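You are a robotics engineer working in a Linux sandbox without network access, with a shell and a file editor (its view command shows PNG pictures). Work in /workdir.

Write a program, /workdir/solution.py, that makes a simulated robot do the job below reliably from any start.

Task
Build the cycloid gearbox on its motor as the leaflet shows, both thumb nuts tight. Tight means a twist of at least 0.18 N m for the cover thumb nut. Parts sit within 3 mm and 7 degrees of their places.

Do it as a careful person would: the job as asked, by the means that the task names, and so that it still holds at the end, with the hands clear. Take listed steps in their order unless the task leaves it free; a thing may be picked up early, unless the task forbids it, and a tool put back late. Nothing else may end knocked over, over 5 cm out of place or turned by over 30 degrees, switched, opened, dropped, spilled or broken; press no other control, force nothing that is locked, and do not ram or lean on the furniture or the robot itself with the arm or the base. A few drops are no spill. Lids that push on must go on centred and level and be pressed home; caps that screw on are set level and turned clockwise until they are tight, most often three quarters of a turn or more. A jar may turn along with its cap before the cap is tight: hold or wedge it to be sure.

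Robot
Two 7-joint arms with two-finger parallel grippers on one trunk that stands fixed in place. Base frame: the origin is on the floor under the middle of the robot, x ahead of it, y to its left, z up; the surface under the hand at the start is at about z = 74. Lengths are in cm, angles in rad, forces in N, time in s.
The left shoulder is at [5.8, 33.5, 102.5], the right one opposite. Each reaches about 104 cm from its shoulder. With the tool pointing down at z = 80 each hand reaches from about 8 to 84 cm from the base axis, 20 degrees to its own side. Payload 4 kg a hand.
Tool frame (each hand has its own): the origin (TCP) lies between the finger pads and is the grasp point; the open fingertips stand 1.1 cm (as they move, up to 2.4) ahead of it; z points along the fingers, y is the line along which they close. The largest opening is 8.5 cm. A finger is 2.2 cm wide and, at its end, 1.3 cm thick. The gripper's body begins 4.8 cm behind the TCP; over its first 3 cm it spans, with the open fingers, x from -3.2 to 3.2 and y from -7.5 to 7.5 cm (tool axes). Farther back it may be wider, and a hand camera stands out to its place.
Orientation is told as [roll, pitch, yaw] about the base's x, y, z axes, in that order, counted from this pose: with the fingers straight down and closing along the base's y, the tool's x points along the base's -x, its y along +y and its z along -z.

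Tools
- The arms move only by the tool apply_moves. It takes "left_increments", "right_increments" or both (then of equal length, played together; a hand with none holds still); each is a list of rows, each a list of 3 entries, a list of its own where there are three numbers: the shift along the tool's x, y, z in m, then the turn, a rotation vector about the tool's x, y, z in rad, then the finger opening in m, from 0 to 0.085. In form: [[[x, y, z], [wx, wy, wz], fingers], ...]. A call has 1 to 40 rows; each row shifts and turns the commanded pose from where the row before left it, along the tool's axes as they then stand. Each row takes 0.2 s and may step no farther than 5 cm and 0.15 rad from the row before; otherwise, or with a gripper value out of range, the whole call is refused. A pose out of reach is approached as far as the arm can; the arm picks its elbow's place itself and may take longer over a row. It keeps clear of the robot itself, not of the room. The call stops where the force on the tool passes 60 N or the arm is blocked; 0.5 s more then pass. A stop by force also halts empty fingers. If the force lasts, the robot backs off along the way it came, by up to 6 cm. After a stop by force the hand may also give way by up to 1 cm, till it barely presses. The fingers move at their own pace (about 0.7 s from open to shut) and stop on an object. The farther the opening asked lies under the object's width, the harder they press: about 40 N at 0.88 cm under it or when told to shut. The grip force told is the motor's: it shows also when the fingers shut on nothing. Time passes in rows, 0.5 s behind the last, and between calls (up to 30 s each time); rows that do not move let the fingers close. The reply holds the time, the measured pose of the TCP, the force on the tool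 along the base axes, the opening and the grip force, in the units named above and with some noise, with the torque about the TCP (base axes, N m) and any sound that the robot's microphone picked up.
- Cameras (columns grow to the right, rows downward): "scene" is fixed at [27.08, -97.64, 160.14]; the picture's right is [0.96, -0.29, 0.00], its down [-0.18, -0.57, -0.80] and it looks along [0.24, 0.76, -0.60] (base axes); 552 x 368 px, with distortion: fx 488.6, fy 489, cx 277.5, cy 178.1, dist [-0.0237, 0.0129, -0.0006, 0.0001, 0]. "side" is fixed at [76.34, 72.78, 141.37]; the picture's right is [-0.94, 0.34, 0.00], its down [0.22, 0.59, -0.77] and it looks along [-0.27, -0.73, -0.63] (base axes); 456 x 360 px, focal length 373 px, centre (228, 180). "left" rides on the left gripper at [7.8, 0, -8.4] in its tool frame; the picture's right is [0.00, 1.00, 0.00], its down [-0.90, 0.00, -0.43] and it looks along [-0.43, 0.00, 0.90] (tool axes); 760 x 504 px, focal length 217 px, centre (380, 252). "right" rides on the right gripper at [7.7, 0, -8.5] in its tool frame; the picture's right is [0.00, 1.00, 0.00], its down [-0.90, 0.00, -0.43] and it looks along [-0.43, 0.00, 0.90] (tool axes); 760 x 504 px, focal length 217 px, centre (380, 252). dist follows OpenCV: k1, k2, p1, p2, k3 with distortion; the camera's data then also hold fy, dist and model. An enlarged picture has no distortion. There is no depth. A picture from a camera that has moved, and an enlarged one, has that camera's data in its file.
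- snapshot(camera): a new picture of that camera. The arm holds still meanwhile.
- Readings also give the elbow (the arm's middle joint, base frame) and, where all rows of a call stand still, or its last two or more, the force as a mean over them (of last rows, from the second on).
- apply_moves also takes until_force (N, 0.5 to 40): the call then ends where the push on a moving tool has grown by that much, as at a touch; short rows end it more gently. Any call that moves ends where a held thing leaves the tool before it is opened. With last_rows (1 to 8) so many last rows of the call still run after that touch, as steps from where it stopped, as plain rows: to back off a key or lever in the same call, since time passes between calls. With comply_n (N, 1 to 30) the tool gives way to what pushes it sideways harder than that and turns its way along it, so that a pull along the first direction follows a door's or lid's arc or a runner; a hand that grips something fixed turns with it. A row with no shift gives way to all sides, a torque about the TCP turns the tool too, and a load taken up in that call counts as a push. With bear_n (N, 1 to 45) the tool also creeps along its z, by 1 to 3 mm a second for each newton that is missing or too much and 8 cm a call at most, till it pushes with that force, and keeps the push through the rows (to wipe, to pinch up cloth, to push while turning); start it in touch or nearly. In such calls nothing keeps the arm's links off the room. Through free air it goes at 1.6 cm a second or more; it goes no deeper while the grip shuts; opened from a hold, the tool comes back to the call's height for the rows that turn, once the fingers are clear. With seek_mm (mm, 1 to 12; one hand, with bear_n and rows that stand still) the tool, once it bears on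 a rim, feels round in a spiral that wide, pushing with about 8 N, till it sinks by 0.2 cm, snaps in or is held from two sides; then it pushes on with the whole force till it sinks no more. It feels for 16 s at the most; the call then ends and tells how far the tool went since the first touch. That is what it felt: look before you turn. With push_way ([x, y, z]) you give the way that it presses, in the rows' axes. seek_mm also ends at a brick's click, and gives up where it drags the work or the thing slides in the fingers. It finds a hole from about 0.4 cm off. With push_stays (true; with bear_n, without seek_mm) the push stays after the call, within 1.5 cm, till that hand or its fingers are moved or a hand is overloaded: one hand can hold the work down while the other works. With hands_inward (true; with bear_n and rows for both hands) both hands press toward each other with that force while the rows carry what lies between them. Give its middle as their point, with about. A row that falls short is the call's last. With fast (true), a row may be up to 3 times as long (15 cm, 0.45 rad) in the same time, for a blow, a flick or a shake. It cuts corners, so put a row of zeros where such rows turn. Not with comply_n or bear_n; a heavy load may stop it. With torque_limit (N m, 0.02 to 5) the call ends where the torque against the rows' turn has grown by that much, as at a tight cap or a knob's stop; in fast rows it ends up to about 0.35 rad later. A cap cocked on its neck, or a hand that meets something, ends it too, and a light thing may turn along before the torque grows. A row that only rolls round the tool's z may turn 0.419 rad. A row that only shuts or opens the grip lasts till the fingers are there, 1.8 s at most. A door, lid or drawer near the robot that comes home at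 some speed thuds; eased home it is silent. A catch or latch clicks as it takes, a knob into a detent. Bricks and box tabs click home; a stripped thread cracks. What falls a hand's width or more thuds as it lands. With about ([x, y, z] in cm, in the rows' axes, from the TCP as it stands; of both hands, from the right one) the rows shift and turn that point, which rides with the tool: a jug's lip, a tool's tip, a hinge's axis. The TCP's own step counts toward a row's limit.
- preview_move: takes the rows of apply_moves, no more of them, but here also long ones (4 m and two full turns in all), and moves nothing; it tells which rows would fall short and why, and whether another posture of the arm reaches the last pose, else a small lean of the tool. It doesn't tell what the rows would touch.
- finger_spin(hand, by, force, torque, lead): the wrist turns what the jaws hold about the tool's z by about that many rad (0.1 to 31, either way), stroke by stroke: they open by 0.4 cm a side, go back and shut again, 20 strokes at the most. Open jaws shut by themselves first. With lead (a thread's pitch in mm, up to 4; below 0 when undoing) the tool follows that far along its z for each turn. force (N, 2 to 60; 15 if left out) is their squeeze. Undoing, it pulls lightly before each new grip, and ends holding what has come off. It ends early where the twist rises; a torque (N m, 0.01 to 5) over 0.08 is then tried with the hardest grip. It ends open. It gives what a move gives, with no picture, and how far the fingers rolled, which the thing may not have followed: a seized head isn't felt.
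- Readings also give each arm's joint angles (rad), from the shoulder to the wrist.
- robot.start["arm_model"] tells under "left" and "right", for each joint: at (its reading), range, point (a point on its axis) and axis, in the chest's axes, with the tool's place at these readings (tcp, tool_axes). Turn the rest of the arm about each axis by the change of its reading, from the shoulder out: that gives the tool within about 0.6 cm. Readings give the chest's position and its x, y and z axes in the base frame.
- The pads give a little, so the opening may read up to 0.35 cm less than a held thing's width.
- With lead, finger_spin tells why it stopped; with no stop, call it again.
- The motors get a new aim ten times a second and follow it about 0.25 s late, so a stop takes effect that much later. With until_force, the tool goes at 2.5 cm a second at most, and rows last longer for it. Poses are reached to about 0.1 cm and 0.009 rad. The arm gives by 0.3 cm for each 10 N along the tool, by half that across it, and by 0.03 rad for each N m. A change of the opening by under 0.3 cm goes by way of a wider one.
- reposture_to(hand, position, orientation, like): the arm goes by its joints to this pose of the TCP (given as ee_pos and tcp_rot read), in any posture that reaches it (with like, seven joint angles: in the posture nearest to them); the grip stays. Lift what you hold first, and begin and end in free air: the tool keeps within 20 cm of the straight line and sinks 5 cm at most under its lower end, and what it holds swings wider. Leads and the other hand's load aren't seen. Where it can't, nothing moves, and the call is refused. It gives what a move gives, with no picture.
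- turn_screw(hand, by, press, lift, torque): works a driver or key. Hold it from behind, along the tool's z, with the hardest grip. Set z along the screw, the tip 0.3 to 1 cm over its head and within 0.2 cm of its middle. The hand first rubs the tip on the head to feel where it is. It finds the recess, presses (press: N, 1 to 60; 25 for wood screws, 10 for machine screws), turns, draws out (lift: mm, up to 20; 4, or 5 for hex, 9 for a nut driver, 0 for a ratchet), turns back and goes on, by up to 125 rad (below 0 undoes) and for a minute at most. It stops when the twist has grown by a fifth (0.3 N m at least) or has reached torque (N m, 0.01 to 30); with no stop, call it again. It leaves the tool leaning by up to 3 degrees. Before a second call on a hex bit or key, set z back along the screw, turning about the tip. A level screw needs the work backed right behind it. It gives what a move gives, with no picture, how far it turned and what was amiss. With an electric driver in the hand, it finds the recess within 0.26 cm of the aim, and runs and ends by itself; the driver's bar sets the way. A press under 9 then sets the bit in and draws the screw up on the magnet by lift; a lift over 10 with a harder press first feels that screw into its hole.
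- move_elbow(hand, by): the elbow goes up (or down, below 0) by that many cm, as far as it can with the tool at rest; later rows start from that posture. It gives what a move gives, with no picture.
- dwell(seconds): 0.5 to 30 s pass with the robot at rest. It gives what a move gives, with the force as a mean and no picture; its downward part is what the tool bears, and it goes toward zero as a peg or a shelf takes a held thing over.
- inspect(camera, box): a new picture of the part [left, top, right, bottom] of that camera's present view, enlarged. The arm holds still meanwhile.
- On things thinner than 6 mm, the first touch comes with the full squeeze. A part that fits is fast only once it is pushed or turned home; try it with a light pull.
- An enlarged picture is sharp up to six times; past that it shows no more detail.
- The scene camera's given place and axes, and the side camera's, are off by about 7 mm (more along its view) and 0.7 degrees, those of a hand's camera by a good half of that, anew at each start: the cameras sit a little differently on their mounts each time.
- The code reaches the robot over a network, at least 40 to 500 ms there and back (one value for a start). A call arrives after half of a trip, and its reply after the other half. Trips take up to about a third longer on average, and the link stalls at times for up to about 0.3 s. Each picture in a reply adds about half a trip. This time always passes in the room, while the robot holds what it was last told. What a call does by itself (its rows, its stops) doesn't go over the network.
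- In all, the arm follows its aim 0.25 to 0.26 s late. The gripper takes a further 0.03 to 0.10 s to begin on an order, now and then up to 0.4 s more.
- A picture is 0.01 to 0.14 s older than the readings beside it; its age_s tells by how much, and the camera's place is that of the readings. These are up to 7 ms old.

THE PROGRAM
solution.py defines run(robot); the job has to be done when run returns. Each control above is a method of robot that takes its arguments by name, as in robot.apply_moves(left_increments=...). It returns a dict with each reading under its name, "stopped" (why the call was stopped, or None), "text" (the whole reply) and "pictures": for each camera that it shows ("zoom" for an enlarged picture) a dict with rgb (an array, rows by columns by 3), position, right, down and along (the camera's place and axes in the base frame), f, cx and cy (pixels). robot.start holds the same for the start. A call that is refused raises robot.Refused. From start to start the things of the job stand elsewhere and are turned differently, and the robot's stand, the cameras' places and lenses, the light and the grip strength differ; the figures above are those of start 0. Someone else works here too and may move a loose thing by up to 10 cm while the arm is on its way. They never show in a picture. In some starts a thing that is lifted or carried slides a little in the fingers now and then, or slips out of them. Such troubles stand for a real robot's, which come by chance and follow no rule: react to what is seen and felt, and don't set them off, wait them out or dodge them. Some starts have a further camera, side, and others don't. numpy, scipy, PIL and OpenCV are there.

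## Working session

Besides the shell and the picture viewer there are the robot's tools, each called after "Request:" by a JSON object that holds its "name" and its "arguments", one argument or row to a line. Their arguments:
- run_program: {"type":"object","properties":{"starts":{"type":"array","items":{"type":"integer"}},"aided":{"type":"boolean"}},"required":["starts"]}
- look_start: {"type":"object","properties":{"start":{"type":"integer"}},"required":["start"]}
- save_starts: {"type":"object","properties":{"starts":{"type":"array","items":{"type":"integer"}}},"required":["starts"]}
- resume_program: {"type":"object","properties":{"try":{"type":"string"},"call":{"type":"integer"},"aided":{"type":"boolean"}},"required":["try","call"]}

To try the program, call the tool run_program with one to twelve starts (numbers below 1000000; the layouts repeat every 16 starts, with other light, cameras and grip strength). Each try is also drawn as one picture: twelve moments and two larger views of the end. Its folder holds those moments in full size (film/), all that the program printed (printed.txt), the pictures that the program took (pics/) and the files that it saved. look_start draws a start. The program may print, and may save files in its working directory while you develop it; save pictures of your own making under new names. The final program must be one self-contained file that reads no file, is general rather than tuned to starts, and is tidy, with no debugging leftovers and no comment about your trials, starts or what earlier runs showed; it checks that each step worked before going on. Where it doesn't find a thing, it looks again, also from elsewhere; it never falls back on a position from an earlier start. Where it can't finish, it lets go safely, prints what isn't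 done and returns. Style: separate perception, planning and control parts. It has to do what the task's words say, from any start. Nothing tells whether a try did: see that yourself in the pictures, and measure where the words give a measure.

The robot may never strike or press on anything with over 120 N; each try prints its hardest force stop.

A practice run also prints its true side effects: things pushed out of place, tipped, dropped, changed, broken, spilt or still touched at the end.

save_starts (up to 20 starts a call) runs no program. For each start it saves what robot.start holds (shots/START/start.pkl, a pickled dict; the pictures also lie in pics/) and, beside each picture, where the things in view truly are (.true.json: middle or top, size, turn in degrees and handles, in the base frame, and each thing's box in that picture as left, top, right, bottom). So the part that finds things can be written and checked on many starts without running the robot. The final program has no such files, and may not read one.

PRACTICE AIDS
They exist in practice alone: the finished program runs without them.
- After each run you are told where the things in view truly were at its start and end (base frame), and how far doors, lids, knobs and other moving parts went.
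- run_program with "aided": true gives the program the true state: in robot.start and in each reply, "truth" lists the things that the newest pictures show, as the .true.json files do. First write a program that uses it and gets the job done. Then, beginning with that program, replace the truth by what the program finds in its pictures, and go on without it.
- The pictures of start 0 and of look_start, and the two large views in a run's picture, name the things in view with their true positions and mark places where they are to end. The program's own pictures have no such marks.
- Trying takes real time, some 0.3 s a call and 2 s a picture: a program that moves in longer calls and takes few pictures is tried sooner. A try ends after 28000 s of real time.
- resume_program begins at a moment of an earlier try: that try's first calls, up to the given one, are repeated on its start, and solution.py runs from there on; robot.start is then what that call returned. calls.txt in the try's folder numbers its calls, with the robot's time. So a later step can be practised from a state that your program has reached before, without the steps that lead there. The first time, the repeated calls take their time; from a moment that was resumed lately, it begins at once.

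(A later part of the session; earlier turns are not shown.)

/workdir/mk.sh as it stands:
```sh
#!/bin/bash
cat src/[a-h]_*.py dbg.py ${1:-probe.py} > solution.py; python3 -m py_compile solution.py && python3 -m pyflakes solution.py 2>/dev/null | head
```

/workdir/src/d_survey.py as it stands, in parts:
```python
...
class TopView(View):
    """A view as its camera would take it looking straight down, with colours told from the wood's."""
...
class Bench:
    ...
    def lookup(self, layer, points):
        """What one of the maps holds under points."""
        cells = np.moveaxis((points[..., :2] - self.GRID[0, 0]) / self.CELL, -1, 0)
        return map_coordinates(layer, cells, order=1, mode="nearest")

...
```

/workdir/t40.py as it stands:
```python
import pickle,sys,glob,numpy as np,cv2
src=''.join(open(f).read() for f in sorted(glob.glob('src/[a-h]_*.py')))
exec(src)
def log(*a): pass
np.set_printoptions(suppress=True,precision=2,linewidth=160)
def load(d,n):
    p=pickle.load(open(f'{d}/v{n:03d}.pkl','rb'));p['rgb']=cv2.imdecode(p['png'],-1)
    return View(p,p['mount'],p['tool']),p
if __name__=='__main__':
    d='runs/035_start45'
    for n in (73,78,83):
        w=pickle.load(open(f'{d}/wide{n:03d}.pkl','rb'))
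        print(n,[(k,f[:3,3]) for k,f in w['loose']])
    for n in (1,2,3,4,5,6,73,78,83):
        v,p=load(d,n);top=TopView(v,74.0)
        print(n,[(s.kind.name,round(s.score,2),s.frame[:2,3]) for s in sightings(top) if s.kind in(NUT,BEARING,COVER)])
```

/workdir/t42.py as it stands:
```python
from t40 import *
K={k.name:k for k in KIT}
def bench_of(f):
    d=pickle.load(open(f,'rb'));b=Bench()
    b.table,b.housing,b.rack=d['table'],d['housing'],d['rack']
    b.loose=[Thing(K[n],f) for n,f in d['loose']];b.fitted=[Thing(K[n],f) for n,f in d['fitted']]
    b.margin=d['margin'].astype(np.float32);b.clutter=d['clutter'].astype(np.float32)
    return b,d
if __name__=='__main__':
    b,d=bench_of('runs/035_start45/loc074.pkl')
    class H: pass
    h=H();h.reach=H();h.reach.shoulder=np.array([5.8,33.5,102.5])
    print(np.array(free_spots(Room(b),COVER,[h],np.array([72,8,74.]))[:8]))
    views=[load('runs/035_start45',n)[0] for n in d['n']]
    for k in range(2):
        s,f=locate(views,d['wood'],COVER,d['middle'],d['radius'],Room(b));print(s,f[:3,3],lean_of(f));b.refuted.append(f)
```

View /workdir/m.png

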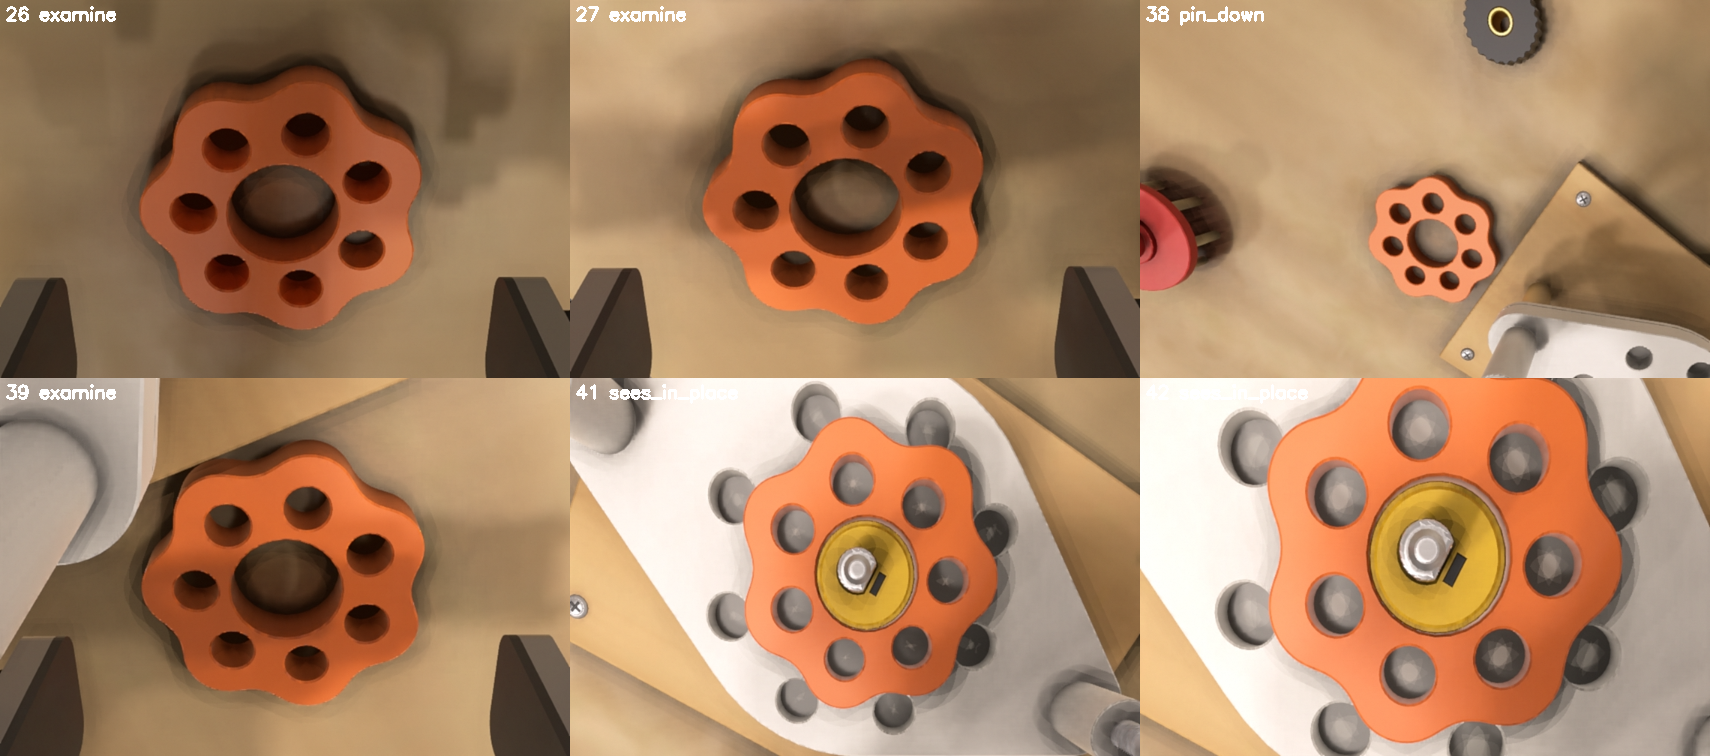

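```bash
cd /workdir && ./mk.sh && rm -rf src_039 && cp -r src src_039
```

```text
(no output)
```

Request:
{"name": "run_program", "arguments": {
  "starts": [60,61,62,63,64,65,66,67,68,69,70,71]
}}

```text
start 60: the program ran to its end; ended at 1303 s after 471 calls; force stops 0; side effects: none; picture: runs/039_start60/film.png
truly, at the start (base frame, cm): yellow cam middle [64.4, -4.5, 74.6], turned -44.0 degrees; orange lobed disc middle [52.9, -18.1, 74.5], turned -127.0 degrees; green cam middle [56.6, -0.1, 74.6], turned -33.0 degrees; blue lobed disc middle [64.9, 19.2, 74.5], turned -121.0 degrees; ring roller middle [56.9, -29.4, 76.9], turned -96.0 degrees; ring roller middle [56.5, -33.5, 76.9], turned -96.0 degrees; ring roller middle [56.0, -37.7, 76.9], turned -96.0 degrees; ring roller middle [55.6, -41.9, 76.9], turned -96.0 degrees; ring roller middle [61.9, -29.9, 76.9], turned -96.0 degrees; ring roller middle [61.4, -34.0, 76.9], turned -96.0 degrees; ring roller middle [61.0, -38.2, 76.9], turned -96.0 degrees; ring roller middle [60.6, -42.4, 76.9], turned -96.0 degrees; output flange middle [73.6, 16.5, 76.9], turned -108.0 degrees; ball bearing middle [68.8, 2.6, 74.5], turned 88.0 degrees; gearbox cover middle [74.6, -35.1, 74.9], turned -157.0 degrees; cover thumb nut middle [63.1, 30.5, 74.7], turned 92.0 degrees
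truly, at the end (base frame, cm): yellow cam middle [63.4, -16.2, 80.8], turned -93.0 degrees; orange lobed disc middle [63.4, -16.3, 80.9], turned 116.0 degrees; green cam middle [63.4, -15.8, 82.1], turned -93.0 degrees; blue lobed disc middle [63.3, -15.9, 82.1], turned -141.0 degrees; ring roller middle [65.7, -13.7, 81.5], turned -58.0 degrees; ring roller middle [63.4, -12.7, 81.5], turned 175.0 degrees; ring roller middle [61.0, -13.7, 81.5], turned -118.0 degrees; ring roller middle [60.1, -16.0, 81.5], turned -13.0 degrees; ring roller middle [66.7, -16.0, 81.5], turned -118.0 degrees; ring roller middle [65.7, -18.3, 81.5], turned -103.0 degrees; ring roller middle [63.4, -19.3, 81.5], turned -80.0 degrees; ring roller middle [61.0, -18.3, 81.5], turned -80.0 degrees; output flange middle [63.4, -16.0, 83.6], turned 168.0 degrees; ball bearing middle [63.3, -16.0, 83.9], turned 92.0 degrees; gearbox cover middle [63.3, -16.0, 84.8], turned -90.0 degrees; cover thumb nut middle [63.4, -9.6, 85.4], turned 3.0 degrees
The gearbox is built and both thumb nuts are tight.

start 61: the program ran to its end; ended at 1219 s after 431 calls; force stops 0; side effects: none; picture: runs/039_start61/film.png
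truly, at the start (base frame, cm): yellow cam middle [53.6, -0.6, 74.6], turned 165.0 degrees; orange lobed disc middle [62.1, 33.3, 74.5], turned -56.0 degrees; green cam middle [75.6, 46.8, 74.6], turned -24.0 degrees; blue lobed disc middle [67.8, 48.0, 74.5], turned 103.0 degrees; ring roller middle [58.1, -16.9, 76.9], turned -93.0 degrees; ring roller middle [57.9, -21.1, 76.9], turned -93.0 degrees; ring roller middle [57.7, -25.3, 76.9], turned -93.0 degrees; ring roller middle [57.5, -29.5, 76.9], turned -93.0 degrees; ring roller middle [63.1, -17.2, 76.9], turned -93.0 degrees; ring roller middle [62.9, -21.4, 76.9], turned -93.0 degrees; ring roller middle [62.7, -25.6, 76.9], turned -93.0 degrees; ring roller middle [62.5, -29.8, 76.9], turned -93.0 degrees; output flange middle [54.0, 45.1, 76.9], turned 110.0 degrees; ball bearing middle [55.4, 15.6, 74.5], turned 93.0 degrees; gearbox cover middle [74.0, -1.3, 74.9], turned 82.0 degrees; cover thumb nut middle [79.1, 18.6, 74.7], turned -29.0 degrees
truly, at the end (base frame, cm): yellow cam middle [63.4, 3.8, 80.8], turned -92.0 degrees; orange lobed disc middle [63.4, 3.9, 80.9], turned -90.0 degrees; green cam middle [63.4, 4.2, 82.1], turned -90.0 degrees; blue lobed disc middle [63.5, 4.2, 82.1], turned 13.0 degrees; ring roller middle [66.7, 4.0, 81.5], turned -70.0 degrees; ring roller middle [65.8, 1.6, 81.5], turned -48.0 degrees; ring roller middle [61.1, 6.4, 81.5], turned -100.0 degrees; ring roller middle [60.1, 4.0, 81.5], turned -63.0 degrees; ring roller middle [65.7, 6.3, 81.5], turned -101.0 degrees; ring roller middle [63.4, 7.3, 81.5], turned -146.0 degrees; ring roller middle [63.4, 0.7, 81.5], turned -93.0 degrees; ring roller middle [61.1, 1.7, 81.5], turned 12.0 degrees; output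 flange middle [63.4, 4.0, 83.6], turned 13.0 degrees; ball bearing middle [63.4, 4.0, 83.9], turned 86.0 degrees; gearbox cover middle [63.5, 4.0, 84.8], turned 90.0 degrees; cover thumb nut middle [63.4, -2.4, 85.4], turned -79.0 degrees
The gearbox is built and both thumb nuts are tight.

start 62: the program ran to its end; ended at 1332 s after 478 calls; force stops 0; side effects: none; picture: runs/039_start62/film.png
truly, at the start (base frame, cm): yellow cam middle [72.1, 18.3, 74.6], turned -180.0 degrees; orange lobed disc middle [75.1, -6.1, 74.5], turned 131.0 degrees; green cam middle [47.3, -17.6, 74.6], turned -138.0 degrees; blue lobed disc middle [47.1, 3.0, 74.5], turned 118.0 degrees; ring roller middle [53.9, -34.2, 76.9], turned -92.0 degrees; ring roller middle [53.7, -38.4, 76.9], turned -92.0 degrees; ring roller middle [53.6, -42.6, 76.9], turned -92.0 degrees; ring roller middle [53.4, -46.8, 76.9], turned -92.0 degrees; ring roller middle [58.9, -34.5, 76.9], turned -92.0 degrees; ring roller middle [58.7, -38.6, 76.9], turned -92.0 degrees; ring roller middle [58.6, -42.8, 76.9], turned -92.0 degrees; ring roller middle [58.4, -47.0, 76.9], turned -92.0 degrees; output flange middle [61.1, 17.4, 76.9], turned -35.0 degrees; ball bearing middle [62.7, 2.6, 74.5], turned -121.0 degrees; gearbox cover middle [73.1, -31.2, 74.9], turned 74.0 degrees; cover thumb nut middle [48.7, -4.8, 74.7], turned 0.0 degrees
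truly, at the end (base frame, cm): yellow cam middle [58.4, -16.2, 80.8], turned -92.0 degrees; orange lobed disc middle [58.5, -16.2, 80.9], turned 167.0 degrees; green cam middle [58.4, -15.8, 82.1], turned -90.0 degrees; blue lobed disc middle [58.3, -15.7, 82.1], turned 116.0 degrees; ring roller middle [60.7, -13.7, 81.5], turned -77.0 degrees; ring roller middle [58.4, -12.7, 81.5], turned 155.0 degrees; ring roller middle [56.0, -13.7, 81.5], turned -122.0 degrees; ring roller middle [56.0, -18.4, 81.5], turned -85.0 degrees; ring roller middle [61.7, -16.0, 81.5], turned -130.0 degrees; ring roller middle [60.8, -18.3, 81.5], turned -115.0 degrees; ring roller middle [58.4, -19.3, 81.5], turned -100.0 degrees; ring roller middle [55.1, -16.0, 81.5], turned -18.0 degrees; output flange middle [58.4, -15.9, 83.6], turned -141.0 degrees; ball bearing middle [58.4, -15.9, 83.9], turned -161.0 degrees; gearbox cover middle [58.4, -15.9, 84.8], turned 90.0 degrees; cover thumb nut middle [58.4, -22.4, 85.4], turned -24.0 degrees
The gearbox is built and both thumb nuts are tight.

start 63: the program ran to its end; ended at 1214 s after 392 calls; force stops 0; side effects: none; picture: runs/039_start63/film.png
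truly, at the start (base frame, cm): yellow cam middle [66.9, 27.0, 74.6], turned -92.0 degrees; orange lobed disc middle [75.4, 30.7, 74.5], turned 54.0 degrees; green cam middle [80.6, 20.2, 74.6], turned -73.0 degrees; blue lobed disc middle [53.4, 13.5, 74.5], turned -7.0 degrees; ring roller middle [58.1, -18.3, 76.9], turned -113.0 degrees; ring roller middle [56.4, -22.1, 76.9], turned -113.0 degrees; ring roller middle [54.8, -26.0, 76.9], turned -113.0 degrees; ring roller middle [53.1, -29.9, 76.9], turned -113.0 degrees; ring roller middle [62.7, -20.2, 76.9], turned -113.0 degrees; ring roller middle [61.0, -24.1, 76.9], turned -113.0 degrees; ring roller middle [59.4, -28.0, 76.9], turned -113.0 degrees; ring roller middle [57.7, -31.8, 76.9], turned -113.0 degrees; output flange middle [66.0, 47.3, 76.9], turned -63.0 degrees; ball bearing middle [73.6, 8.6, 74.5], turned -45.0 degrees; gearbox cover middle [75.4, -15.8, 74.9], turned -70.0 degrees; cover thumb nut middle [76.1, -2.2, 74.7], turned 82.0 degrees
truly, at the end (base frame, cm): yellow cam middle [63.4, -1.2, 80.8], turned -91.0 degrees; orange lobed disc middle [63.3, -1.2, 80.9], turned 12.0 degrees; green cam middle [63.4, -0.8, 82.1], turned -90.0 degrees; blue lobed disc middle [63.5, -0.9, 82.1], turned -37.0 degrees; ring roller middle [65.7, 1.3, 81.5], turned -105.0 degrees; ring roller middle [63.4, 2.3, 81.5], turned -16.0 degrees; ring roller middle [61.0, 1.4, 81.5], turned -106.0 degrees; ring roller middle [60.1, -1.0, 81.5], turned -97.0 degrees; ring roller middle [66.7, -1.0, 81.5], turned -53.0 degrees; ring roller middle [65.7, -3.3, 81.5], turned -106.0 degrees; ring roller middle [63.4, -4.3, 81.5], turned -91.0 degrees; ring roller middle [61.1, -3.4, 81.5], turned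 -151.0 degrees; output flange middle [63.4, -1.0, 83.6], turned -90.0 degrees; ball bearing middle [63.4, -1.0, 83.9], turned -51.0 degrees; gearbox cover middle [63.4, -1.0, 84.8], turned -90.0 degrees; cover thumb nut middle [63.4, -7.4, 85.4], turned 61.0 degrees
The gearbox is built and both thumb nuts are tight.

start 64: the program ran to its end; ended at 1235 s after 438 calls; force stops 0; side effects: none; picture: runs/039_start64/film.png
truly, at the start (base frame, cm): yellow cam middle [71.2, -3.4, 74.6], turned -17.0 degrees; orange lobed disc middle [55.8, 7.6, 74.5], turned -151.0 degrees; green cam middle [44.6, -10.2, 74.6], turned -2.0 degrees; blue lobed disc middle [49.3, 23.2, 74.5], turned -172.0 degrees; ring roller middle [46.0, -24.9, 76.9], turned -71.0 degrees; ring roller middle [47.3, -28.9, 76.9], turned -71.0 degrees; ring roller middle [48.6, -32.9, 76.9], turned -71.0 degrees; ring roller middle [50.0, -36.9, 76.9], turned -71.0 degrees; ring roller middle [50.7, -23.3, 76.9], turned -71.0 degrees; ring roller middle [52.0, -27.3, 76.9], turned -71.0 degrees; ring roller middle [53.4, -31.3, 76.9], turned -71.0 degrees; ring roller middle [54.7, -35.3, 76.9], turned -71.0 degrees; output flange middle [59.8, 38.6, 76.9], turned 89.0 degrees; ball bearing middle [64.2, -19.1, 74.5], turned -109.0 degrees; gearbox cover middle [76.2, -24.8, 74.9], turned 56.0 degrees; cover thumb nut middle [55.9, 21.9, 74.7], turned 172.0 degrees
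truly, at the end (base frame, cm): yellow cam middle [58.4, -6.2, 80.8], turned -91.0 degrees; orange lobed disc middle [58.5, -6.1, 80.9], turned -141.0 degrees; green cam middle [58.4, -5.8, 82.1], turned -90.0 degrees; blue lobed disc middle [58.3, -5.8, 82.1], turned 167.0 degrees; ring roller middle [58.4, -2.7, 81.5], turned 169.0 degrees; ring roller middle [56.1, -3.7, 81.5], turned -4.0 degrees; ring roller middle [58.4, -9.3, 81.5], turned 8.0 degrees; ring roller middle [56.1, -8.4, 81.5], turned -102.0 degrees; ring roller middle [60.7, -3.7, 81.5], turned -101.0 degrees; ring roller middle [61.7, -6.0, 81.5], turned 41.0 degrees; ring roller middle [60.8, -8.3, 81.5], turned -11.0 degrees; ring roller middle [55.1, -6.0, 81.5], turned -39.0 degrees; output flange middle [58.4, -5.9, 83.6], turned -38.0 degrees; ball bearing middle [58.4, -5.9, 83.9], turned -132.0 degrees; gearbox cover middle [58.5, -6.0, 84.8], turned 90.0 degrees; cover thumb nut middle [58.4, -12.4, 85.4], turned 74.0 degrees
The gearbox is built and both thumb nuts are tight.

start 65: the program ran to its end; ended at 1611 s after 637 calls; force stops 0; side effects: none; picture: runs/039_start65/film.png
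truly, at the start (base frame, cm): yellow cam middle [51.0, -11.7, 74.6], turned 139.0 degrees; orange lobed disc middle [71.5, 15.8, 74.5], turned 155.0 degrees; green cam middle [77.4, -2.2, 74.6], turned -152.0 degrees; blue lobed disc middle [60.5, 15.9, 74.5], turned 8.0 degrees; ring roller middle [53.1, -30.5, 76.9], turned -89.0 degrees; ring roller middle [53.2, -34.7, 76.9], turned -89.0 degrees; ring roller middle [53.3, -38.9, 76.9], turned -89.0 degrees; ring roller middle [53.4, -43.1, 76.9], turned -89.0 degrees; ring roller middle [58.1, -30.4, 76.9], turned -89.0 degrees; ring roller middle [58.2, -34.6, 76.9], turned -89.0 degrees; ring roller middle [58.3, -38.8, 76.9], turned -89.0 degrees; ring roller middle [58.4, -43.0, 76.9], turned -89.0 degrees; output flange middle [73.2, 32.6, 76.9], turned 92.0 degrees; ball bearing middle [59.9, 4.3, 74.5], turned -154.0 degrees; gearbox cover middle [73.3, -35.3, 74.9], turned -128.0 degrees; cover thumb nut middle [83.4, 0.2, 74.7], turned -132.0 degrees
truly, at the end (base frame, cm): yellow cam middle [63.4, -11.2, 80.8], turned -90.0 degrees; orange lobed disc middle [63.5, -11.2, 80.9], turned 167.0 degrees; green cam middle [63.4, -10.8, 82.1], turned -90.0 degrees; blue lobed disc middle [63.5, -10.8, 82.1], turned 13.0 degrees; ring roller middle [65.7, -8.7, 81.5], turned -66.0 degrees; ring roller middle [63.4, -7.7, 81.5], turned -180.0 degrees; ring roller middle [61.1, -8.7, 81.5], turned -104.0 degrees; ring roller middle [60.1, -11.0, 81.5], turned 9.0 degrees; ring roller middle [66.7, -11.0, 81.5], turned -44.0 degrees; ring roller middle [65.7, -13.4, 81.5], turned -104.0 degrees; ring roller middle [63.4, -14.3, 81.5], turned -78.0 degrees; ring roller middle [61.1, -13.4, 81.5], turned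 -133.0 degrees; output flange middle [63.4, -11.0, 83.6], turned 64.0 degrees; ball bearing middle [63.4, -11.0, 83.9], turned -160.0 degrees; gearbox cover middle [63.5, -11.1, 84.8], turned -90.0 degrees; cover thumb nut middle [63.4, -17.4, 85.4], turned 156.0 degrees
The gearbox is built and both thumb nuts are tight.

start 66: the program ran to its end; ended at 1444 s after 459 calls; force stops 0; side effects: none; picture: runs/039_start66/film.png
truly, at the start (base frame, cm): yellow cam middle [80.4, 38.9, 74.6], turned 68.0 degrees; orange lobed disc middle [70.3, 34.2, 74.5], turned 24.0 degrees; green cam middle [50.8, 25.4, 74.6], turned -2.0 degrees; blue lobed disc middle [54.8, 15.2, 74.5], turned -73.0 degrees; ring roller middle [63.3, -17.8, 76.9], turned -87.0 degrees; ring roller middle [63.5, -22.0, 76.9], turned -87.0 degrees; ring roller middle [63.7, -26.2, 76.9], turned -87.0 degrees; ring roller middle [63.9, -30.4, 76.9], turned -87.0 degrees; ring roller middle [68.3, -17.6, 76.9], turned -87.0 degrees; ring roller middle [68.5, -21.8, 76.9], turned -87.0 degrees; ring roller middle [68.7, -26.0, 76.9], turned -87.0 degrees; ring roller middle [68.9, -30.2, 76.9], turned -87.0 degrees; output flange middle [54.5, 45.1, 76.9], turned -119.0 degrees; ball bearing middle [66.1, 20.2, 74.5], turned 101.0 degrees; gearbox cover middle [74.8, 0.6, 74.9], turned -85.0 degrees; cover thumb nut middle [52.1, 5.3, 74.7], turned 165.0 degrees
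truly, at the end (base frame, cm): yellow cam middle [63.4, -1.2, 80.8], turned -91.0 degrees; orange lobed disc middle [63.3, -1.1, 80.9], turned -38.0 degrees; green cam middle [63.4, -0.8, 82.1], turned -92.0 degrees; blue lobed disc middle [63.4, -0.9, 82.1], turned -90.0 degrees; ring roller middle [66.7, -1.0, 81.5], turned -66.0 degrees; ring roller middle [63.4, 2.3, 81.5], turned -20.0 degrees; ring roller middle [61.0, 1.3, 81.5], turned -110.0 degrees; ring roller middle [60.1, -1.0, 81.5], turned -58.0 degrees; ring roller middle [65.7, 1.3, 81.5], turned -110.0 degrees; ring roller middle [65.7, -3.3, 81.5], turned -110.0 degrees; ring roller middle [63.4, -4.3, 81.5], turned -104.0 degrees; ring roller middle [61.0, -3.3, 81.5], turned -128.0 degrees; output flange middle [63.4, -1.0, 83.6], turned 167.0 degrees; ball bearing middle [63.4, -1.0, 83.9], turned 72.0 degrees; gearbox cover middle [63.4, -1.0, 84.8], turned -90.0 degrees; cover thumb nut middle [63.4, -7.4, 85.4], turned 116.0 degrees
The gearbox is built and both thumb nuts are tight.

start 67: the program ran to its end; ended at 1137 s after 385 calls; force stops 0; side effects: none; picture: runs/039_start67/film.png
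truly, at the start (base frame, cm): yellow cam middle [54.3, 41.8, 74.6], turned -121.0 degrees; orange lobed disc middle [90.8, 28.5, 74.5], turned 2.0 degrees; green cam middle [56.8, -7.1, 74.6], turned -89.0 degrees; blue lobed disc middle [51.6, 13.7, 74.5], turned 44.0 degrees; ring roller middle [56.0, -15.5, 76.9], turned -87.0 degrees; ring roller middle [56.2, -19.7, 76.9], turned -87.0 degrees; ring roller middle [56.4, -23.9, 76.9], turned -87.0 degrees; ring roller middle [56.6, -28.1, 76.9], turned -87.0 degrees; ring roller middle [61.0, -15.3, 76.9], turned -87.0 degrees; ring roller middle [61.2, -19.5, 76.9], turned -87.0 degrees; ring roller middle [61.4, -23.7, 76.9], turned -87.0 degrees; ring roller middle [61.6, -27.9, 76.9], turned -87.0 degrees; output flange middle [70.3, 16.5, 76.9], turned -5.0 degrees; ball bearing middle [75.8, -0.2, 74.5], turned 51.0 degrees; gearbox cover middle [77.6, -15.5, 74.9], turned 77.0 degrees; cover thumb nut middle [72.3, 28.3, 74.7], turned -19.0 degrees
truly, at the end (base frame, cm): yellow cam middle [63.4, 3.8, 80.8], turned -90.0 degrees; orange lobed disc middle [63.3, 3.9, 80.9], turned -39.0 degrees; green cam middle [63.4, 4.2, 82.1], turned -90.0 degrees; blue lobed disc middle [63.5, 4.2, 82.1], turned 13.0 degrees; ring roller middle [66.7, 4.0, 81.5], turned -72.0 degrees; ring roller middle [65.8, 1.7, 81.5], turned -42.0 degrees; ring roller middle [63.4, 0.7, 81.5], turned -87.0 degrees; ring roller middle [61.0, 1.7, 81.5], turned -133.0 degrees; ring roller middle [65.7, 6.3, 81.5], turned -162.0 degrees; ring roller middle [63.4, 7.3, 81.5], turned -132.0 degrees; ring roller middle [61.1, 6.3, 81.5], turned -95.0 degrees; ring roller middle [60.1, 4.0, 81.5], turned -58.0 degrees; output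 flange middle [63.4, 4.0, 83.6], turned 65.0 degrees; ball bearing middle [63.3, 4.0, 83.9], turned 61.0 degrees; gearbox cover middle [63.3, 4.0, 84.8], turned 90.0 degrees; cover thumb nut middle [63.4, 10.4, 85.4], turned -103.0 degrees
The gearbox is built and both thumb nuts are tight.

start 68: the program ran to its end; ended at 1493 s after 574 calls; force stops 0; side effects: none; picture: runs/039_start68/film.png
truly, at the start (base frame, cm): yellow cam middle [73.2, -4.5, 74.6], turned 26.0 degrees; orange lobed disc middle [51.5, -14.8, 74.5], turned -118.0 degrees; green cam middle [69.9, -22.8, 74.6], turned -50.0 degrees; blue lobed disc middle [61.1, 18.8, 74.5], turned 134.0 degrees; ring roller middle [51.5, -23.6, 76.9], turned -89.0 degrees; ring roller middle [51.5, -27.8, 76.9], turned -89.0 degrees; ring roller middle [51.6, -32.0, 76.9], turned -89.0 degrees; ring roller middle [51.7, -36.2, 76.9], turned -89.0 degrees; ring roller middle [56.5, -23.6, 76.9], turned -89.0 degrees; ring roller middle [56.5, -27.8, 76.9], turned -89.0 degrees; ring roller middle [56.6, -32.0, 76.9], turned -89.0 degrees; ring roller middle [56.7, -36.2, 76.9], turned -89.0 degrees; output flange middle [63.7, 3.5, 76.9], turned -47.0 degrees; ball bearing middle [54.8, -0.5, 74.5], turned 8.0 degrees; gearbox cover middle [79.2, -35.3, 74.9], turned 18.0 degrees; cover thumb nut middle [74.0, 27.0, 74.7], turned -35.0 degrees
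truly, at the end (base frame, cm): yellow cam middle [63.4, -11.2, 80.8], turned -92.0 degrees; orange lobed disc middle [63.4, -11.0, 80.9], turned -90.0 degrees; green cam middle [63.4, -10.8, 82.1], turned -93.0 degrees; blue lobed disc middle [63.4, -10.7, 82.1], turned 116.0 degrees; ring roller middle [65.7, -8.7, 81.5], turned -59.0 degrees; ring roller middle [63.4, -7.7, 81.5], turned 166.0 degrees; ring roller middle [61.1, -8.7, 81.5], turned -120.0 degrees; ring roller middle [60.1, -11.0, 81.5], turned -13.0 degrees; ring roller middle [66.7, -11.0, 81.5], turned -111.0 degrees; ring roller middle [65.7, -13.3, 81.5], turned -122.0 degrees; ring roller middle [63.4, -14.3, 81.5], turned -97.0 degrees; ring roller middle [61.0, -13.3, 81.5], turned -81.0 degrees; output flange middle [63.4, -10.9, 83.6], turned -39.0 degrees; ball bearing middle [63.4, -10.9, 83.9], turned 56.0 degrees; gearbox cover middle [63.4, -11.0, 84.8], turned 90.0 degrees; cover thumb nut middle [63.4, -4.6, 85.4], turned -105.0 degrees
The gearbox is built and both thumb nuts are tight.

start 69: the program ran to its end; ended at 1534 s after 622 calls; force stops 0; side effects: none; picture: runs/039_start69/film.png
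truly, at the start (base frame, cm): yellow cam middle [79.6, 24.3, 74.6], turned -90.0 degrees; orange lobed disc middle [55.3, 16.1, 74.5], turned 106.0 degrees; green cam middle [76.8, 13.6, 74.6], turned 143.0 degrees; blue lobed disc middle [67.2, 14.6, 74.5], turned -59.0 degrees; ring roller middle [61.1, -30.2, 76.9], turned -94.0 degrees; ring roller middle [60.8, -34.4, 76.9], turned -94.0 degrees; ring roller middle [60.5, -38.6, 76.9], turned -94.0 degrees; ring roller middle [60.2, -42.8, 76.9], turned -94.0 degrees; ring roller middle [66.1, -30.6, 76.9], turned -94.0 degrees; ring roller middle [65.8, -34.8, 76.9], turned -94.0 degrees; ring roller middle [65.5, -39.0, 76.9], turned -94.0 degrees; ring roller middle [65.2, -43.1, 76.9], turned -94.0 degrees; output flange middle [58.5, 0.8, 76.9], turned 49.0 degrees; ball bearing middle [71.6, 22.4, 74.5], turned 19.0 degrees; gearbox cover middle [76.6, -8.9, 74.9], turned 67.0 degrees; cover thumb nut middle [73.5, 5.7, 74.7], turned -43.0 degrees
truly, at the end (base frame, cm): yellow cam middle [63.4, -11.2, 80.8], turned -88.0 degrees; orange lobed disc middle [63.5, -11.2, 80.9], turned 116.0 degrees; green cam middle [63.4, -10.8, 82.1], turned -87.0 degrees; blue lobed disc middle [63.4, -10.9, 82.1], turned -90.0 degrees; ring roller middle [65.7, -8.6, 81.5], turned -72.0 degrees; ring roller middle [63.4, -7.7, 81.5], turned 160.0 degrees; ring roller middle [63.4, -14.3, 81.5], turned -22.0 degrees; ring roller middle [61.1, -13.3, 81.5], turned -24.0 degrees; ring roller middle [66.7, -11.0, 81.5], turned -118.0 degrees; ring roller middle [65.7, -13.3, 81.5], turned -110.0 degrees; ring roller middle [61.1, -8.6, 81.5], turned -118.0 degrees; ring roller middle [60.1, -11.0, 81.5], turned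 -20.0 degrees; output flange middle [63.4, -11.0, 83.6], turned 65.0 degrees; ball bearing middle [63.3, -11.0, 83.9], turned -39.0 degrees; gearbox cover middle [63.4, -10.9, 84.8], turned 91.0 degrees; cover thumb nut middle [63.4, -17.4, 85.4], turned -96.0 degrees
The gearbox is built and both thumb nuts are tight.

start 70: the program ran to its end; ended at 1334 s after 466 calls; force stops 0; side effects: none; picture: runs/039_start70/film.png
truly, at the start (base frame, cm): yellow cam middle [49.3, -6.2, 74.6], turned -84.0 degrees; orange lobed disc middle [67.4, 24.2, 74.5], turned 110.0 degrees; green cam middle [75.1, -9.8, 74.6], turned 122.0 degrees; blue lobed disc middle [56.2, 28.8, 74.5], turned -137.0 degrees; ring roller middle [50.6, -22.4, 76.9], turned -55.0 degrees; ring roller middle [53.0, -25.9, 76.9], turned -55.0 degrees; ring roller middle [55.5, -29.3, 76.9], turned -55.0 degrees; ring roller middle [57.9, -32.7, 76.9], turned -55.0 degrees; ring roller middle [54.7, -19.6, 76.9], turned -55.0 degrees; ring roller middle [57.1, -23.0, 76.9], turned -55.0 degrees; ring roller middle [59.6, -26.4, 76.9], turned -55.0 degrees; ring roller middle [62.0, -29.8, 76.9], turned -55.0 degrees; output flange middle [55.3, 10.6, 76.9], turned -40.0 degrees; ball bearing middle [73.8, 13.3, 74.5], turned 140.0 degrees; gearbox cover middle [74.4, -28.6, 74.9], turned -122.0 degrees; cover thumb nut middle [81.3, -16.0, 74.7], turned -91.0 degrees
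truly, at the end (base frame, cm): yellow cam middle [63.4, -11.2, 80.8], turned -92.0 degrees; orange lobed disc middle [63.4, -11.3, 80.9], turned 64.0 degrees; green cam middle [63.4, -10.8, 82.1], turned -90.0 degrees; blue lobed disc middle [63.3, -10.8, 82.1], turned 167.0 degrees; ring roller middle [63.4, -7.7, 81.5], turned -93.0 degrees; ring roller middle [63.4, -14.3, 81.5], turned 12.0 degrees; ring roller middle [61.1, -13.4, 81.5], turned -34.0 degrees; ring roller middle [60.1, -11.0, 81.5], turned 12.0 degrees; ring roller middle [66.7, -11.0, 81.5], turned -18.0 degrees; ring roller middle [65.7, -8.7, 81.5], turned 35.0 degrees; ring roller middle [65.7, -13.4, 81.5], turned -2.0 degrees; ring roller middle [61.1, -8.6, 81.5], turned -40.0 degrees; output flange middle [63.4, -11.0, 83.6], turned -90.0 degrees; ball bearing middle [63.4, -11.0, 83.9], turned 124.0 degrees; gearbox cover middle [63.3, -11.0, 84.8], turned -90.0 degrees; cover thumb nut middle [63.4, -17.4, 85.4], turned -104.0 degrees
The gearbox is built and both thumb nuts are tight.

start 71: the program ran to its end; ended at 1182 s after 510 calls; force stops 0; side effects: gb cover on the floor; picture: runs/039_start71/film.png
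truly, at the start (base frame, cm): yellow cam middle [57.9, 24.3, 74.6], turned 51.0 degrees; orange lobed disc middle [74.2, 23.8, 74.5], turned -164.0 degrees; green cam middle [66.1, -28.2, 74.6], turned 117.0 degrees; blue lobed disc middle [87.5, 10.4, 74.5], turned 170.0 degrees; ring roller middle [58.5, -39.3, 76.9], turned -63.0 degrees; ring roller middle [60.4, -43.0, 76.9], turned -63.0 degrees; ring roller middle [62.3, -46.8, 76.9], turned -63.0 degrees; ring roller middle [64.2, -50.5, 76.9], turned -63.0 degrees; ring roller middle [63.0, -37.0, 76.9], turned -63.0 degrees; ring roller middle [64.9, -40.8, 76.9], turned -63.0 degrees; ring roller middle [66.8, -44.5, 76.9], turned -63.0 degrees; ring roller middle [68.6, -48.3, 76.9], turned -63.0 degrees; output flange middle [54.7, -21.0, 76.9], turned -92.0 degrees; ball bearing middle [64.6, 14.8, 74.5], turned -2.0 degrees; gearbox cover middle [83.1, -6.6, 74.9], turned 118.0 degrees; cover thumb nut middle [66.3, 4.0, 74.7], turned -86.0 degrees
truly, at the end (base frame, cm): yellow cam middle [68.4, -16.2, 80.8], turned -91.0 degrees; orange lobed disc middle [68.6, -16.2, 80.9], turned 167.0 degrees; green cam middle [68.4, -15.8, 82.1], turned -90.0 degrees; blue lobed disc middle [68.3, -15.8, 82.1], turned 167.0 degrees; ring roller middle [70.7, -18.3, 81.5], turned -2.0 degrees; ring roller middle [68.4, -12.7, 81.5], turned -85.0 degrees; ring roller middle [68.4, -19.3, 81.5], turned 24.0 degrees; ring roller middle [66.1, -18.3, 81.5], turned -48.0 degrees; ring roller middle [71.7, -16.0, 81.5], turned -3.0 degrees; ring roller middle [70.7, -13.7, 81.5], turned 50.0 degrees; ring roller middle [65.1, -16.0, 81.5], turned -86.0 degrees; ring roller middle [66.1, -13.6, 81.5], turned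 -40.0 degrees; output flange middle [68.3, -16.0, 83.6], turned -38.0 degrees; ball bearing middle [68.3, -16.0, 83.9], turned -10.0 degrees; gearbox cover middle [-9.9, -37.2, 0.9], turned 41.0 degrees; cover thumb nut middle [66.3, 4.0, 74.7], turned -86.0 degrees
Stopped: the cover could not be fitted: no free way for the left hand. Not done: cover, thumb nut, thumb nut.
no free way for the left hand
no free way for the left hand
no free way for the left hand
```

```bash
cd /workdir; grep "TROUBLE\|GAVE" runs/039*/log.txt | cut -c15-140; grep -n "== step 14" runs/039_start71/log.txt; sed -n '/== step 14/,$p' runs/039_start71/log.txt | cut -c1-220 | head -70
```

```text
61/log.txt:[125] TROUBLE the blue disc is not where it was [67.63 47.35 80.1 ] 6.8
62/log.txt:[343] TROUBLE the flange is not where it was [60.96 17.91 83.9 ] 2.84
64/log.txt:[131] TROUBLE the blue disc has slid in the fingers [58.22 -5.92 86.42] 5.66
65/log.txt:[197] TROUBLE the roller has slipped out of the fingers [ 66.62 -10.55  90.3 ] 0.03
65/log.txt:[340] TROUBLE the roller has slipped out of the fingers [ 61.04 -13.27  90.19] 0.03
65/log.txt:[400] TROUBLE the roller has slipped out of the fingers [ 58.43 -17.58  90.96] 0.01
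65/log.txt:[503] TROUBLE the bearing has slipped out of the fingers [59.81  4.52 80.36] 2.23
66/log.txt:[121] TROUBLE the green cam has slipped out of the fingers [63.31 -0.22 89.75] 0.91
68/log.txt:[98] TROUBLE the orange disc has slid in the fingers [ 63.18 -10.88  84.96] 5.67
68/log.txt:[430] TROUBLE the flange does not go in [ 63.42 -11.01  86.74] 1.65
69/log.txt:[283] TROUBLE the roller has slipped out of the fingers [ 60.35 -38.65  84.67] 0.01
69/log.txt:[307] TROUBLE the roller has slid in the fingers [ 63.21 -14.56  90.06] 1.0
69/log.txt:[321] TROUBLE the roller has slid in the fingers [ 63.26 -14.55  90.22] 1.01
69/log.txt:[378] TROUBLE the roller has slipped out of the fingers [ 61.13 -13.29  90.01] 0.0
69/log.txt:[485] TROUBLE the bearing has slid in the fingers [ 63.46 -11.23  90.49] 3.37
71/log.txt:[99] TROUBLE the orange disc is not where it was [58.67  7.67 79.92] 6.85
71/log.txt:[316] TROUBLE the roller has slipped out of the fingers [ 66.69 -44.66  84.46] 0.0
71/log.txt:[338] TROUBLE the roller may have rolled [ 55.39 -49.6   80.47] 2.15
71/log.txt:[484] TROUBLE the cover is not where it was [ 49.48 -22.5   80.87] 5.59
71/log.txt:[507] TROUBLE no free way for the left hand [ 36.12  42.13 107.84] 4.72
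71/log.txt:[508] TROUBLE no free way for the left hand [ 36.08  42.25 111.83] 4.72
71/log.txt:[509] TROUBLE no free way for the left hand [ 36.1   42.15 115.69] 4.72
71/log.txt:[510] GAVE UP the cover could not be fitted: no free way for the left hand
426:[470] == step 14 1318
[470] == step 14 1318
[470] plan right None [82.889 -7.033 77.297] -2.63 [ 0.195 -0.349  0.   ] (array([ 49.5, -22.5]), np.float64(0.0))
[471]     moved [0.031 0.123 0.043] 0.005
[472] examine 94 cover 0.71 [83.136 -6.712 73.876] -61.6
[472] plan right None [82.8   -6.894 77.297] -2.65 [ 0.19  -0.352  0.   ] (array([ 49.5, -22.5]), np.float64(0.0))
[473]     moved [ 0.05  -0.006  0.053] 0.009
[477] grip 4.41 22.8 [-0.1  0.6  2.7] [-0.01  -0.086  0.143]
[478]     moved [-0.15   0.004 -0.127] 0.006
[479]     moved [ 0.069 -0.09   0.   ] 0.002
[480] down [0.021 0.072 0.009] [-0.3 -0.7  1.4]
[481] SOUND w: [30.6, -27.7, 136.56]
right joints allow a turn about the tool's z of: [4.538, -4.538]
chest position: [0.0, 0.0, 102.49]
chest axes: [[1.0, 0.0, 0.0], [0.0, 1.0, 0.0], [0.0, 0.0, 1.0]]
heard: thud
[482] SOUND  [26.39, -29.05, 139.12]
right joints allow a turn about the tool's z of: [4.538, -4.538]
chest position: [0.0, 0.0, 102.49]
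chest axes: [[1.0, 0.0, 0.0], [0.0, 1.0, 0.0], [0.0, 0.0, 1.0]]
heard: thud
[482]     moved [0.049 0.02  0.02 ] 0.004
[482] plan right None [ 49.521 -22.428  77.04 ] -2.71 [ 0. -0.  0.] None
[483]     moved [-0.041 -0.072 -0.17 ] 0.009
[484] examine 95 cover 0.15 [ 48.487 -22.67   73.876] 83.5
[484] TROUBLE the cover is not where it was [ 49.48 -22.5   80.87] 5.59
[486]     moved [-0.11  0.12  0.04] 0.001
[487]     moved [ 0.158 -0.161  0.304] 0.003
[488]     moved [-0.002  0.039 -0.156] 0.003
[489] wide 96 cover [] true []
[490]     moved [-0.017 -0.106 -0.026] 0.006
[492]     moved [-0.084  0.243 -0.036] 0.002
[494]     moved [ 0.314 -0.019 -0.056] 0.004
[495] locate [97, 98, 99] cover at [ 49.5 -22.4  76.2] 0.23 (array([ 47.65, -18.55,  77.22]), 41) true []
[496]     moved [-0.274  0.115  0.224] 0.007
[497]     moved [ 0.046 -0.065 -0.016] 0.005
[498] wide 100 cover [] true []
[499]     moved [-0.301 -0.049 -0.276] 0.006
[500]     moved [ 0.119 -0.019  0.074] 0.003
[501] wide 101 cover [] true []
[502]     moved [0.031 0.056 0.033] 0.002
[503] wide 102 cover [] true []
[504]     moved [ 0.363  0.036 -0.085] 0.004
[505]     moved [-0.117  0.026  0.085] 0.004
[506] wide 103 cover [] true []
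[507]     moved [-0.2  -0.06  0.17] 0.006
[507] TROUBLE no free way for the left hand [ 36.12  42.13 107.84] 4.72
[508]     moved [-0.04  0.12 -0.01] 0.0
[508] TROUBLE no free way for the left hand [ 36.08  42.25 111.83] 4.72
[509]     moved [ 0.02 -0.1  -0.14] 0.0
[509] TROUBLE no free way for the left hand [ 36.1   42.15 115.69] 4.72
[510]     moved [-0.01 -0.05  0.16] 0.0
[510] GAVE UP the cover could not be fitted: no free way for the left hand
```

View /workdir/runs/039_start71/film.png

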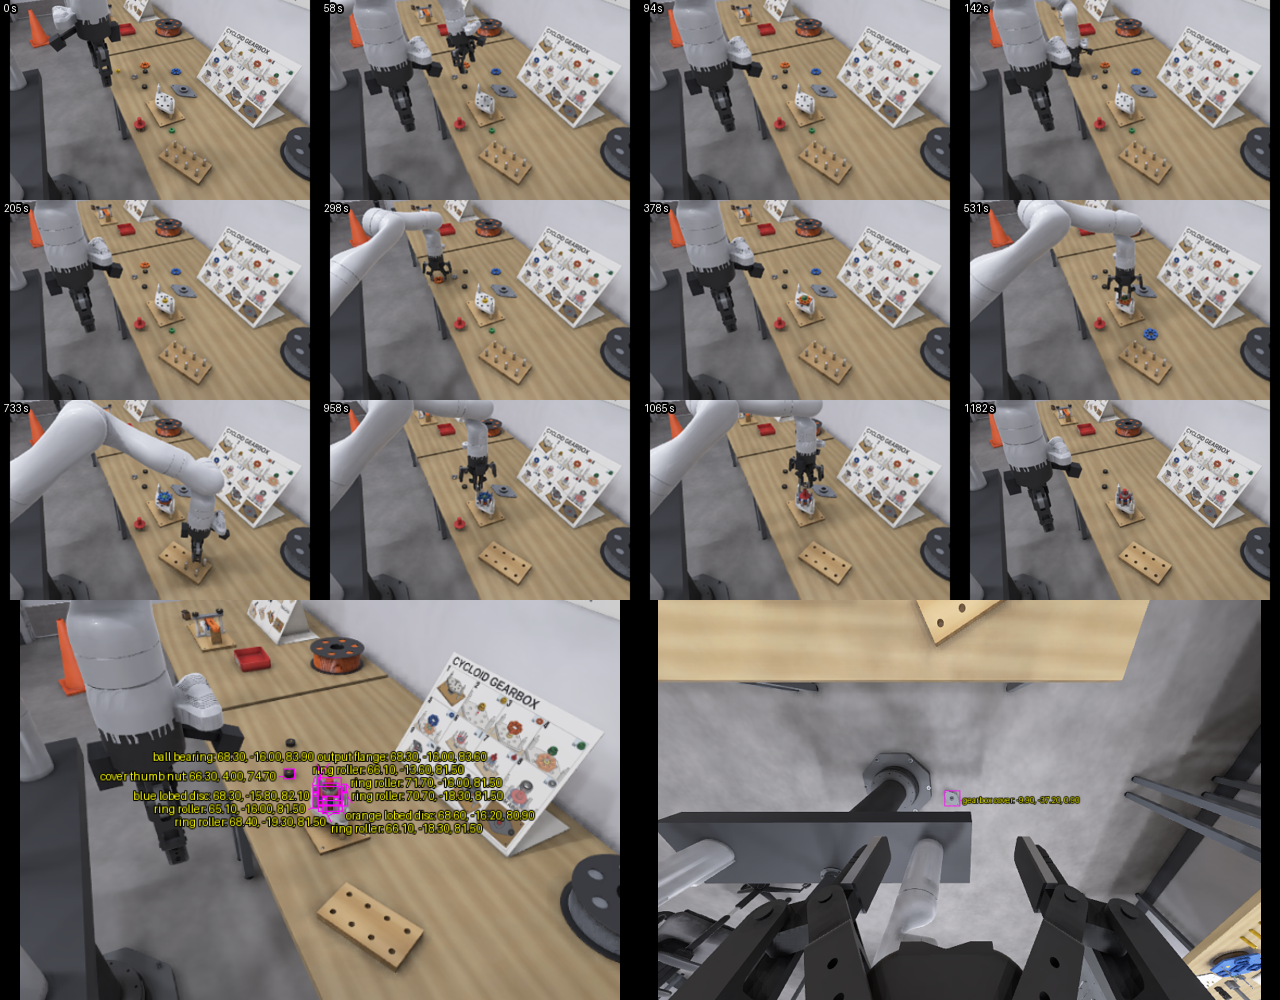

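```bash
cd /workdir && cat > t47.py <<'EOF'
from t42 import *
d='runs/039_start71'
b,_=bench_of(d+'/wide096.pkl')
tops=[TopView(load(d,n)[0],74.0) for n in range(1,7)]
ims=[]
for t in tops:
    print(t.wood_tone)
    im=t.rgb.copy();im[~t.valid]=0;im2=im.copy();im2[t.wood]=(im2[t.wood]*0.5+[0,127,0]).astype(np.uint8)
    ims.append(cv2.resize(np.vstack([im,im2]),(280,560))[...,::-1])
m=np.clip(b.margin*12,0,255).astype(np.uint8);c=np.clip(b.clutter*12,0,255).astype(np.uint8)
mm=cv2.resize(np.dstack([m,m,np.maximum(m,c)])[::-1,::-1],None,fx=2,fy=2)
out=np.hstack(ims);pad=np.zeros((mm.shape[0],out.shape[1],3),np.uint8);pad[:,:mm.shape[1]]=mm
cv2.imwrite('m.png',np.vstack([out,pad]))
print(b.lookup(b.margin,np.array([[49.5,-22.5,0]])))
EOF
python3 t47.py
```

```text
[ 5.12  0.1  -0.19]
[ 5.17  0.11 -0.19]
[ 5.22  0.11 -0.19]
[ 5.14  0.11 -0.19]
[ 5.17  0.12 -0.22]
[ 5.19  0.13 -0.22]
[33.]
```

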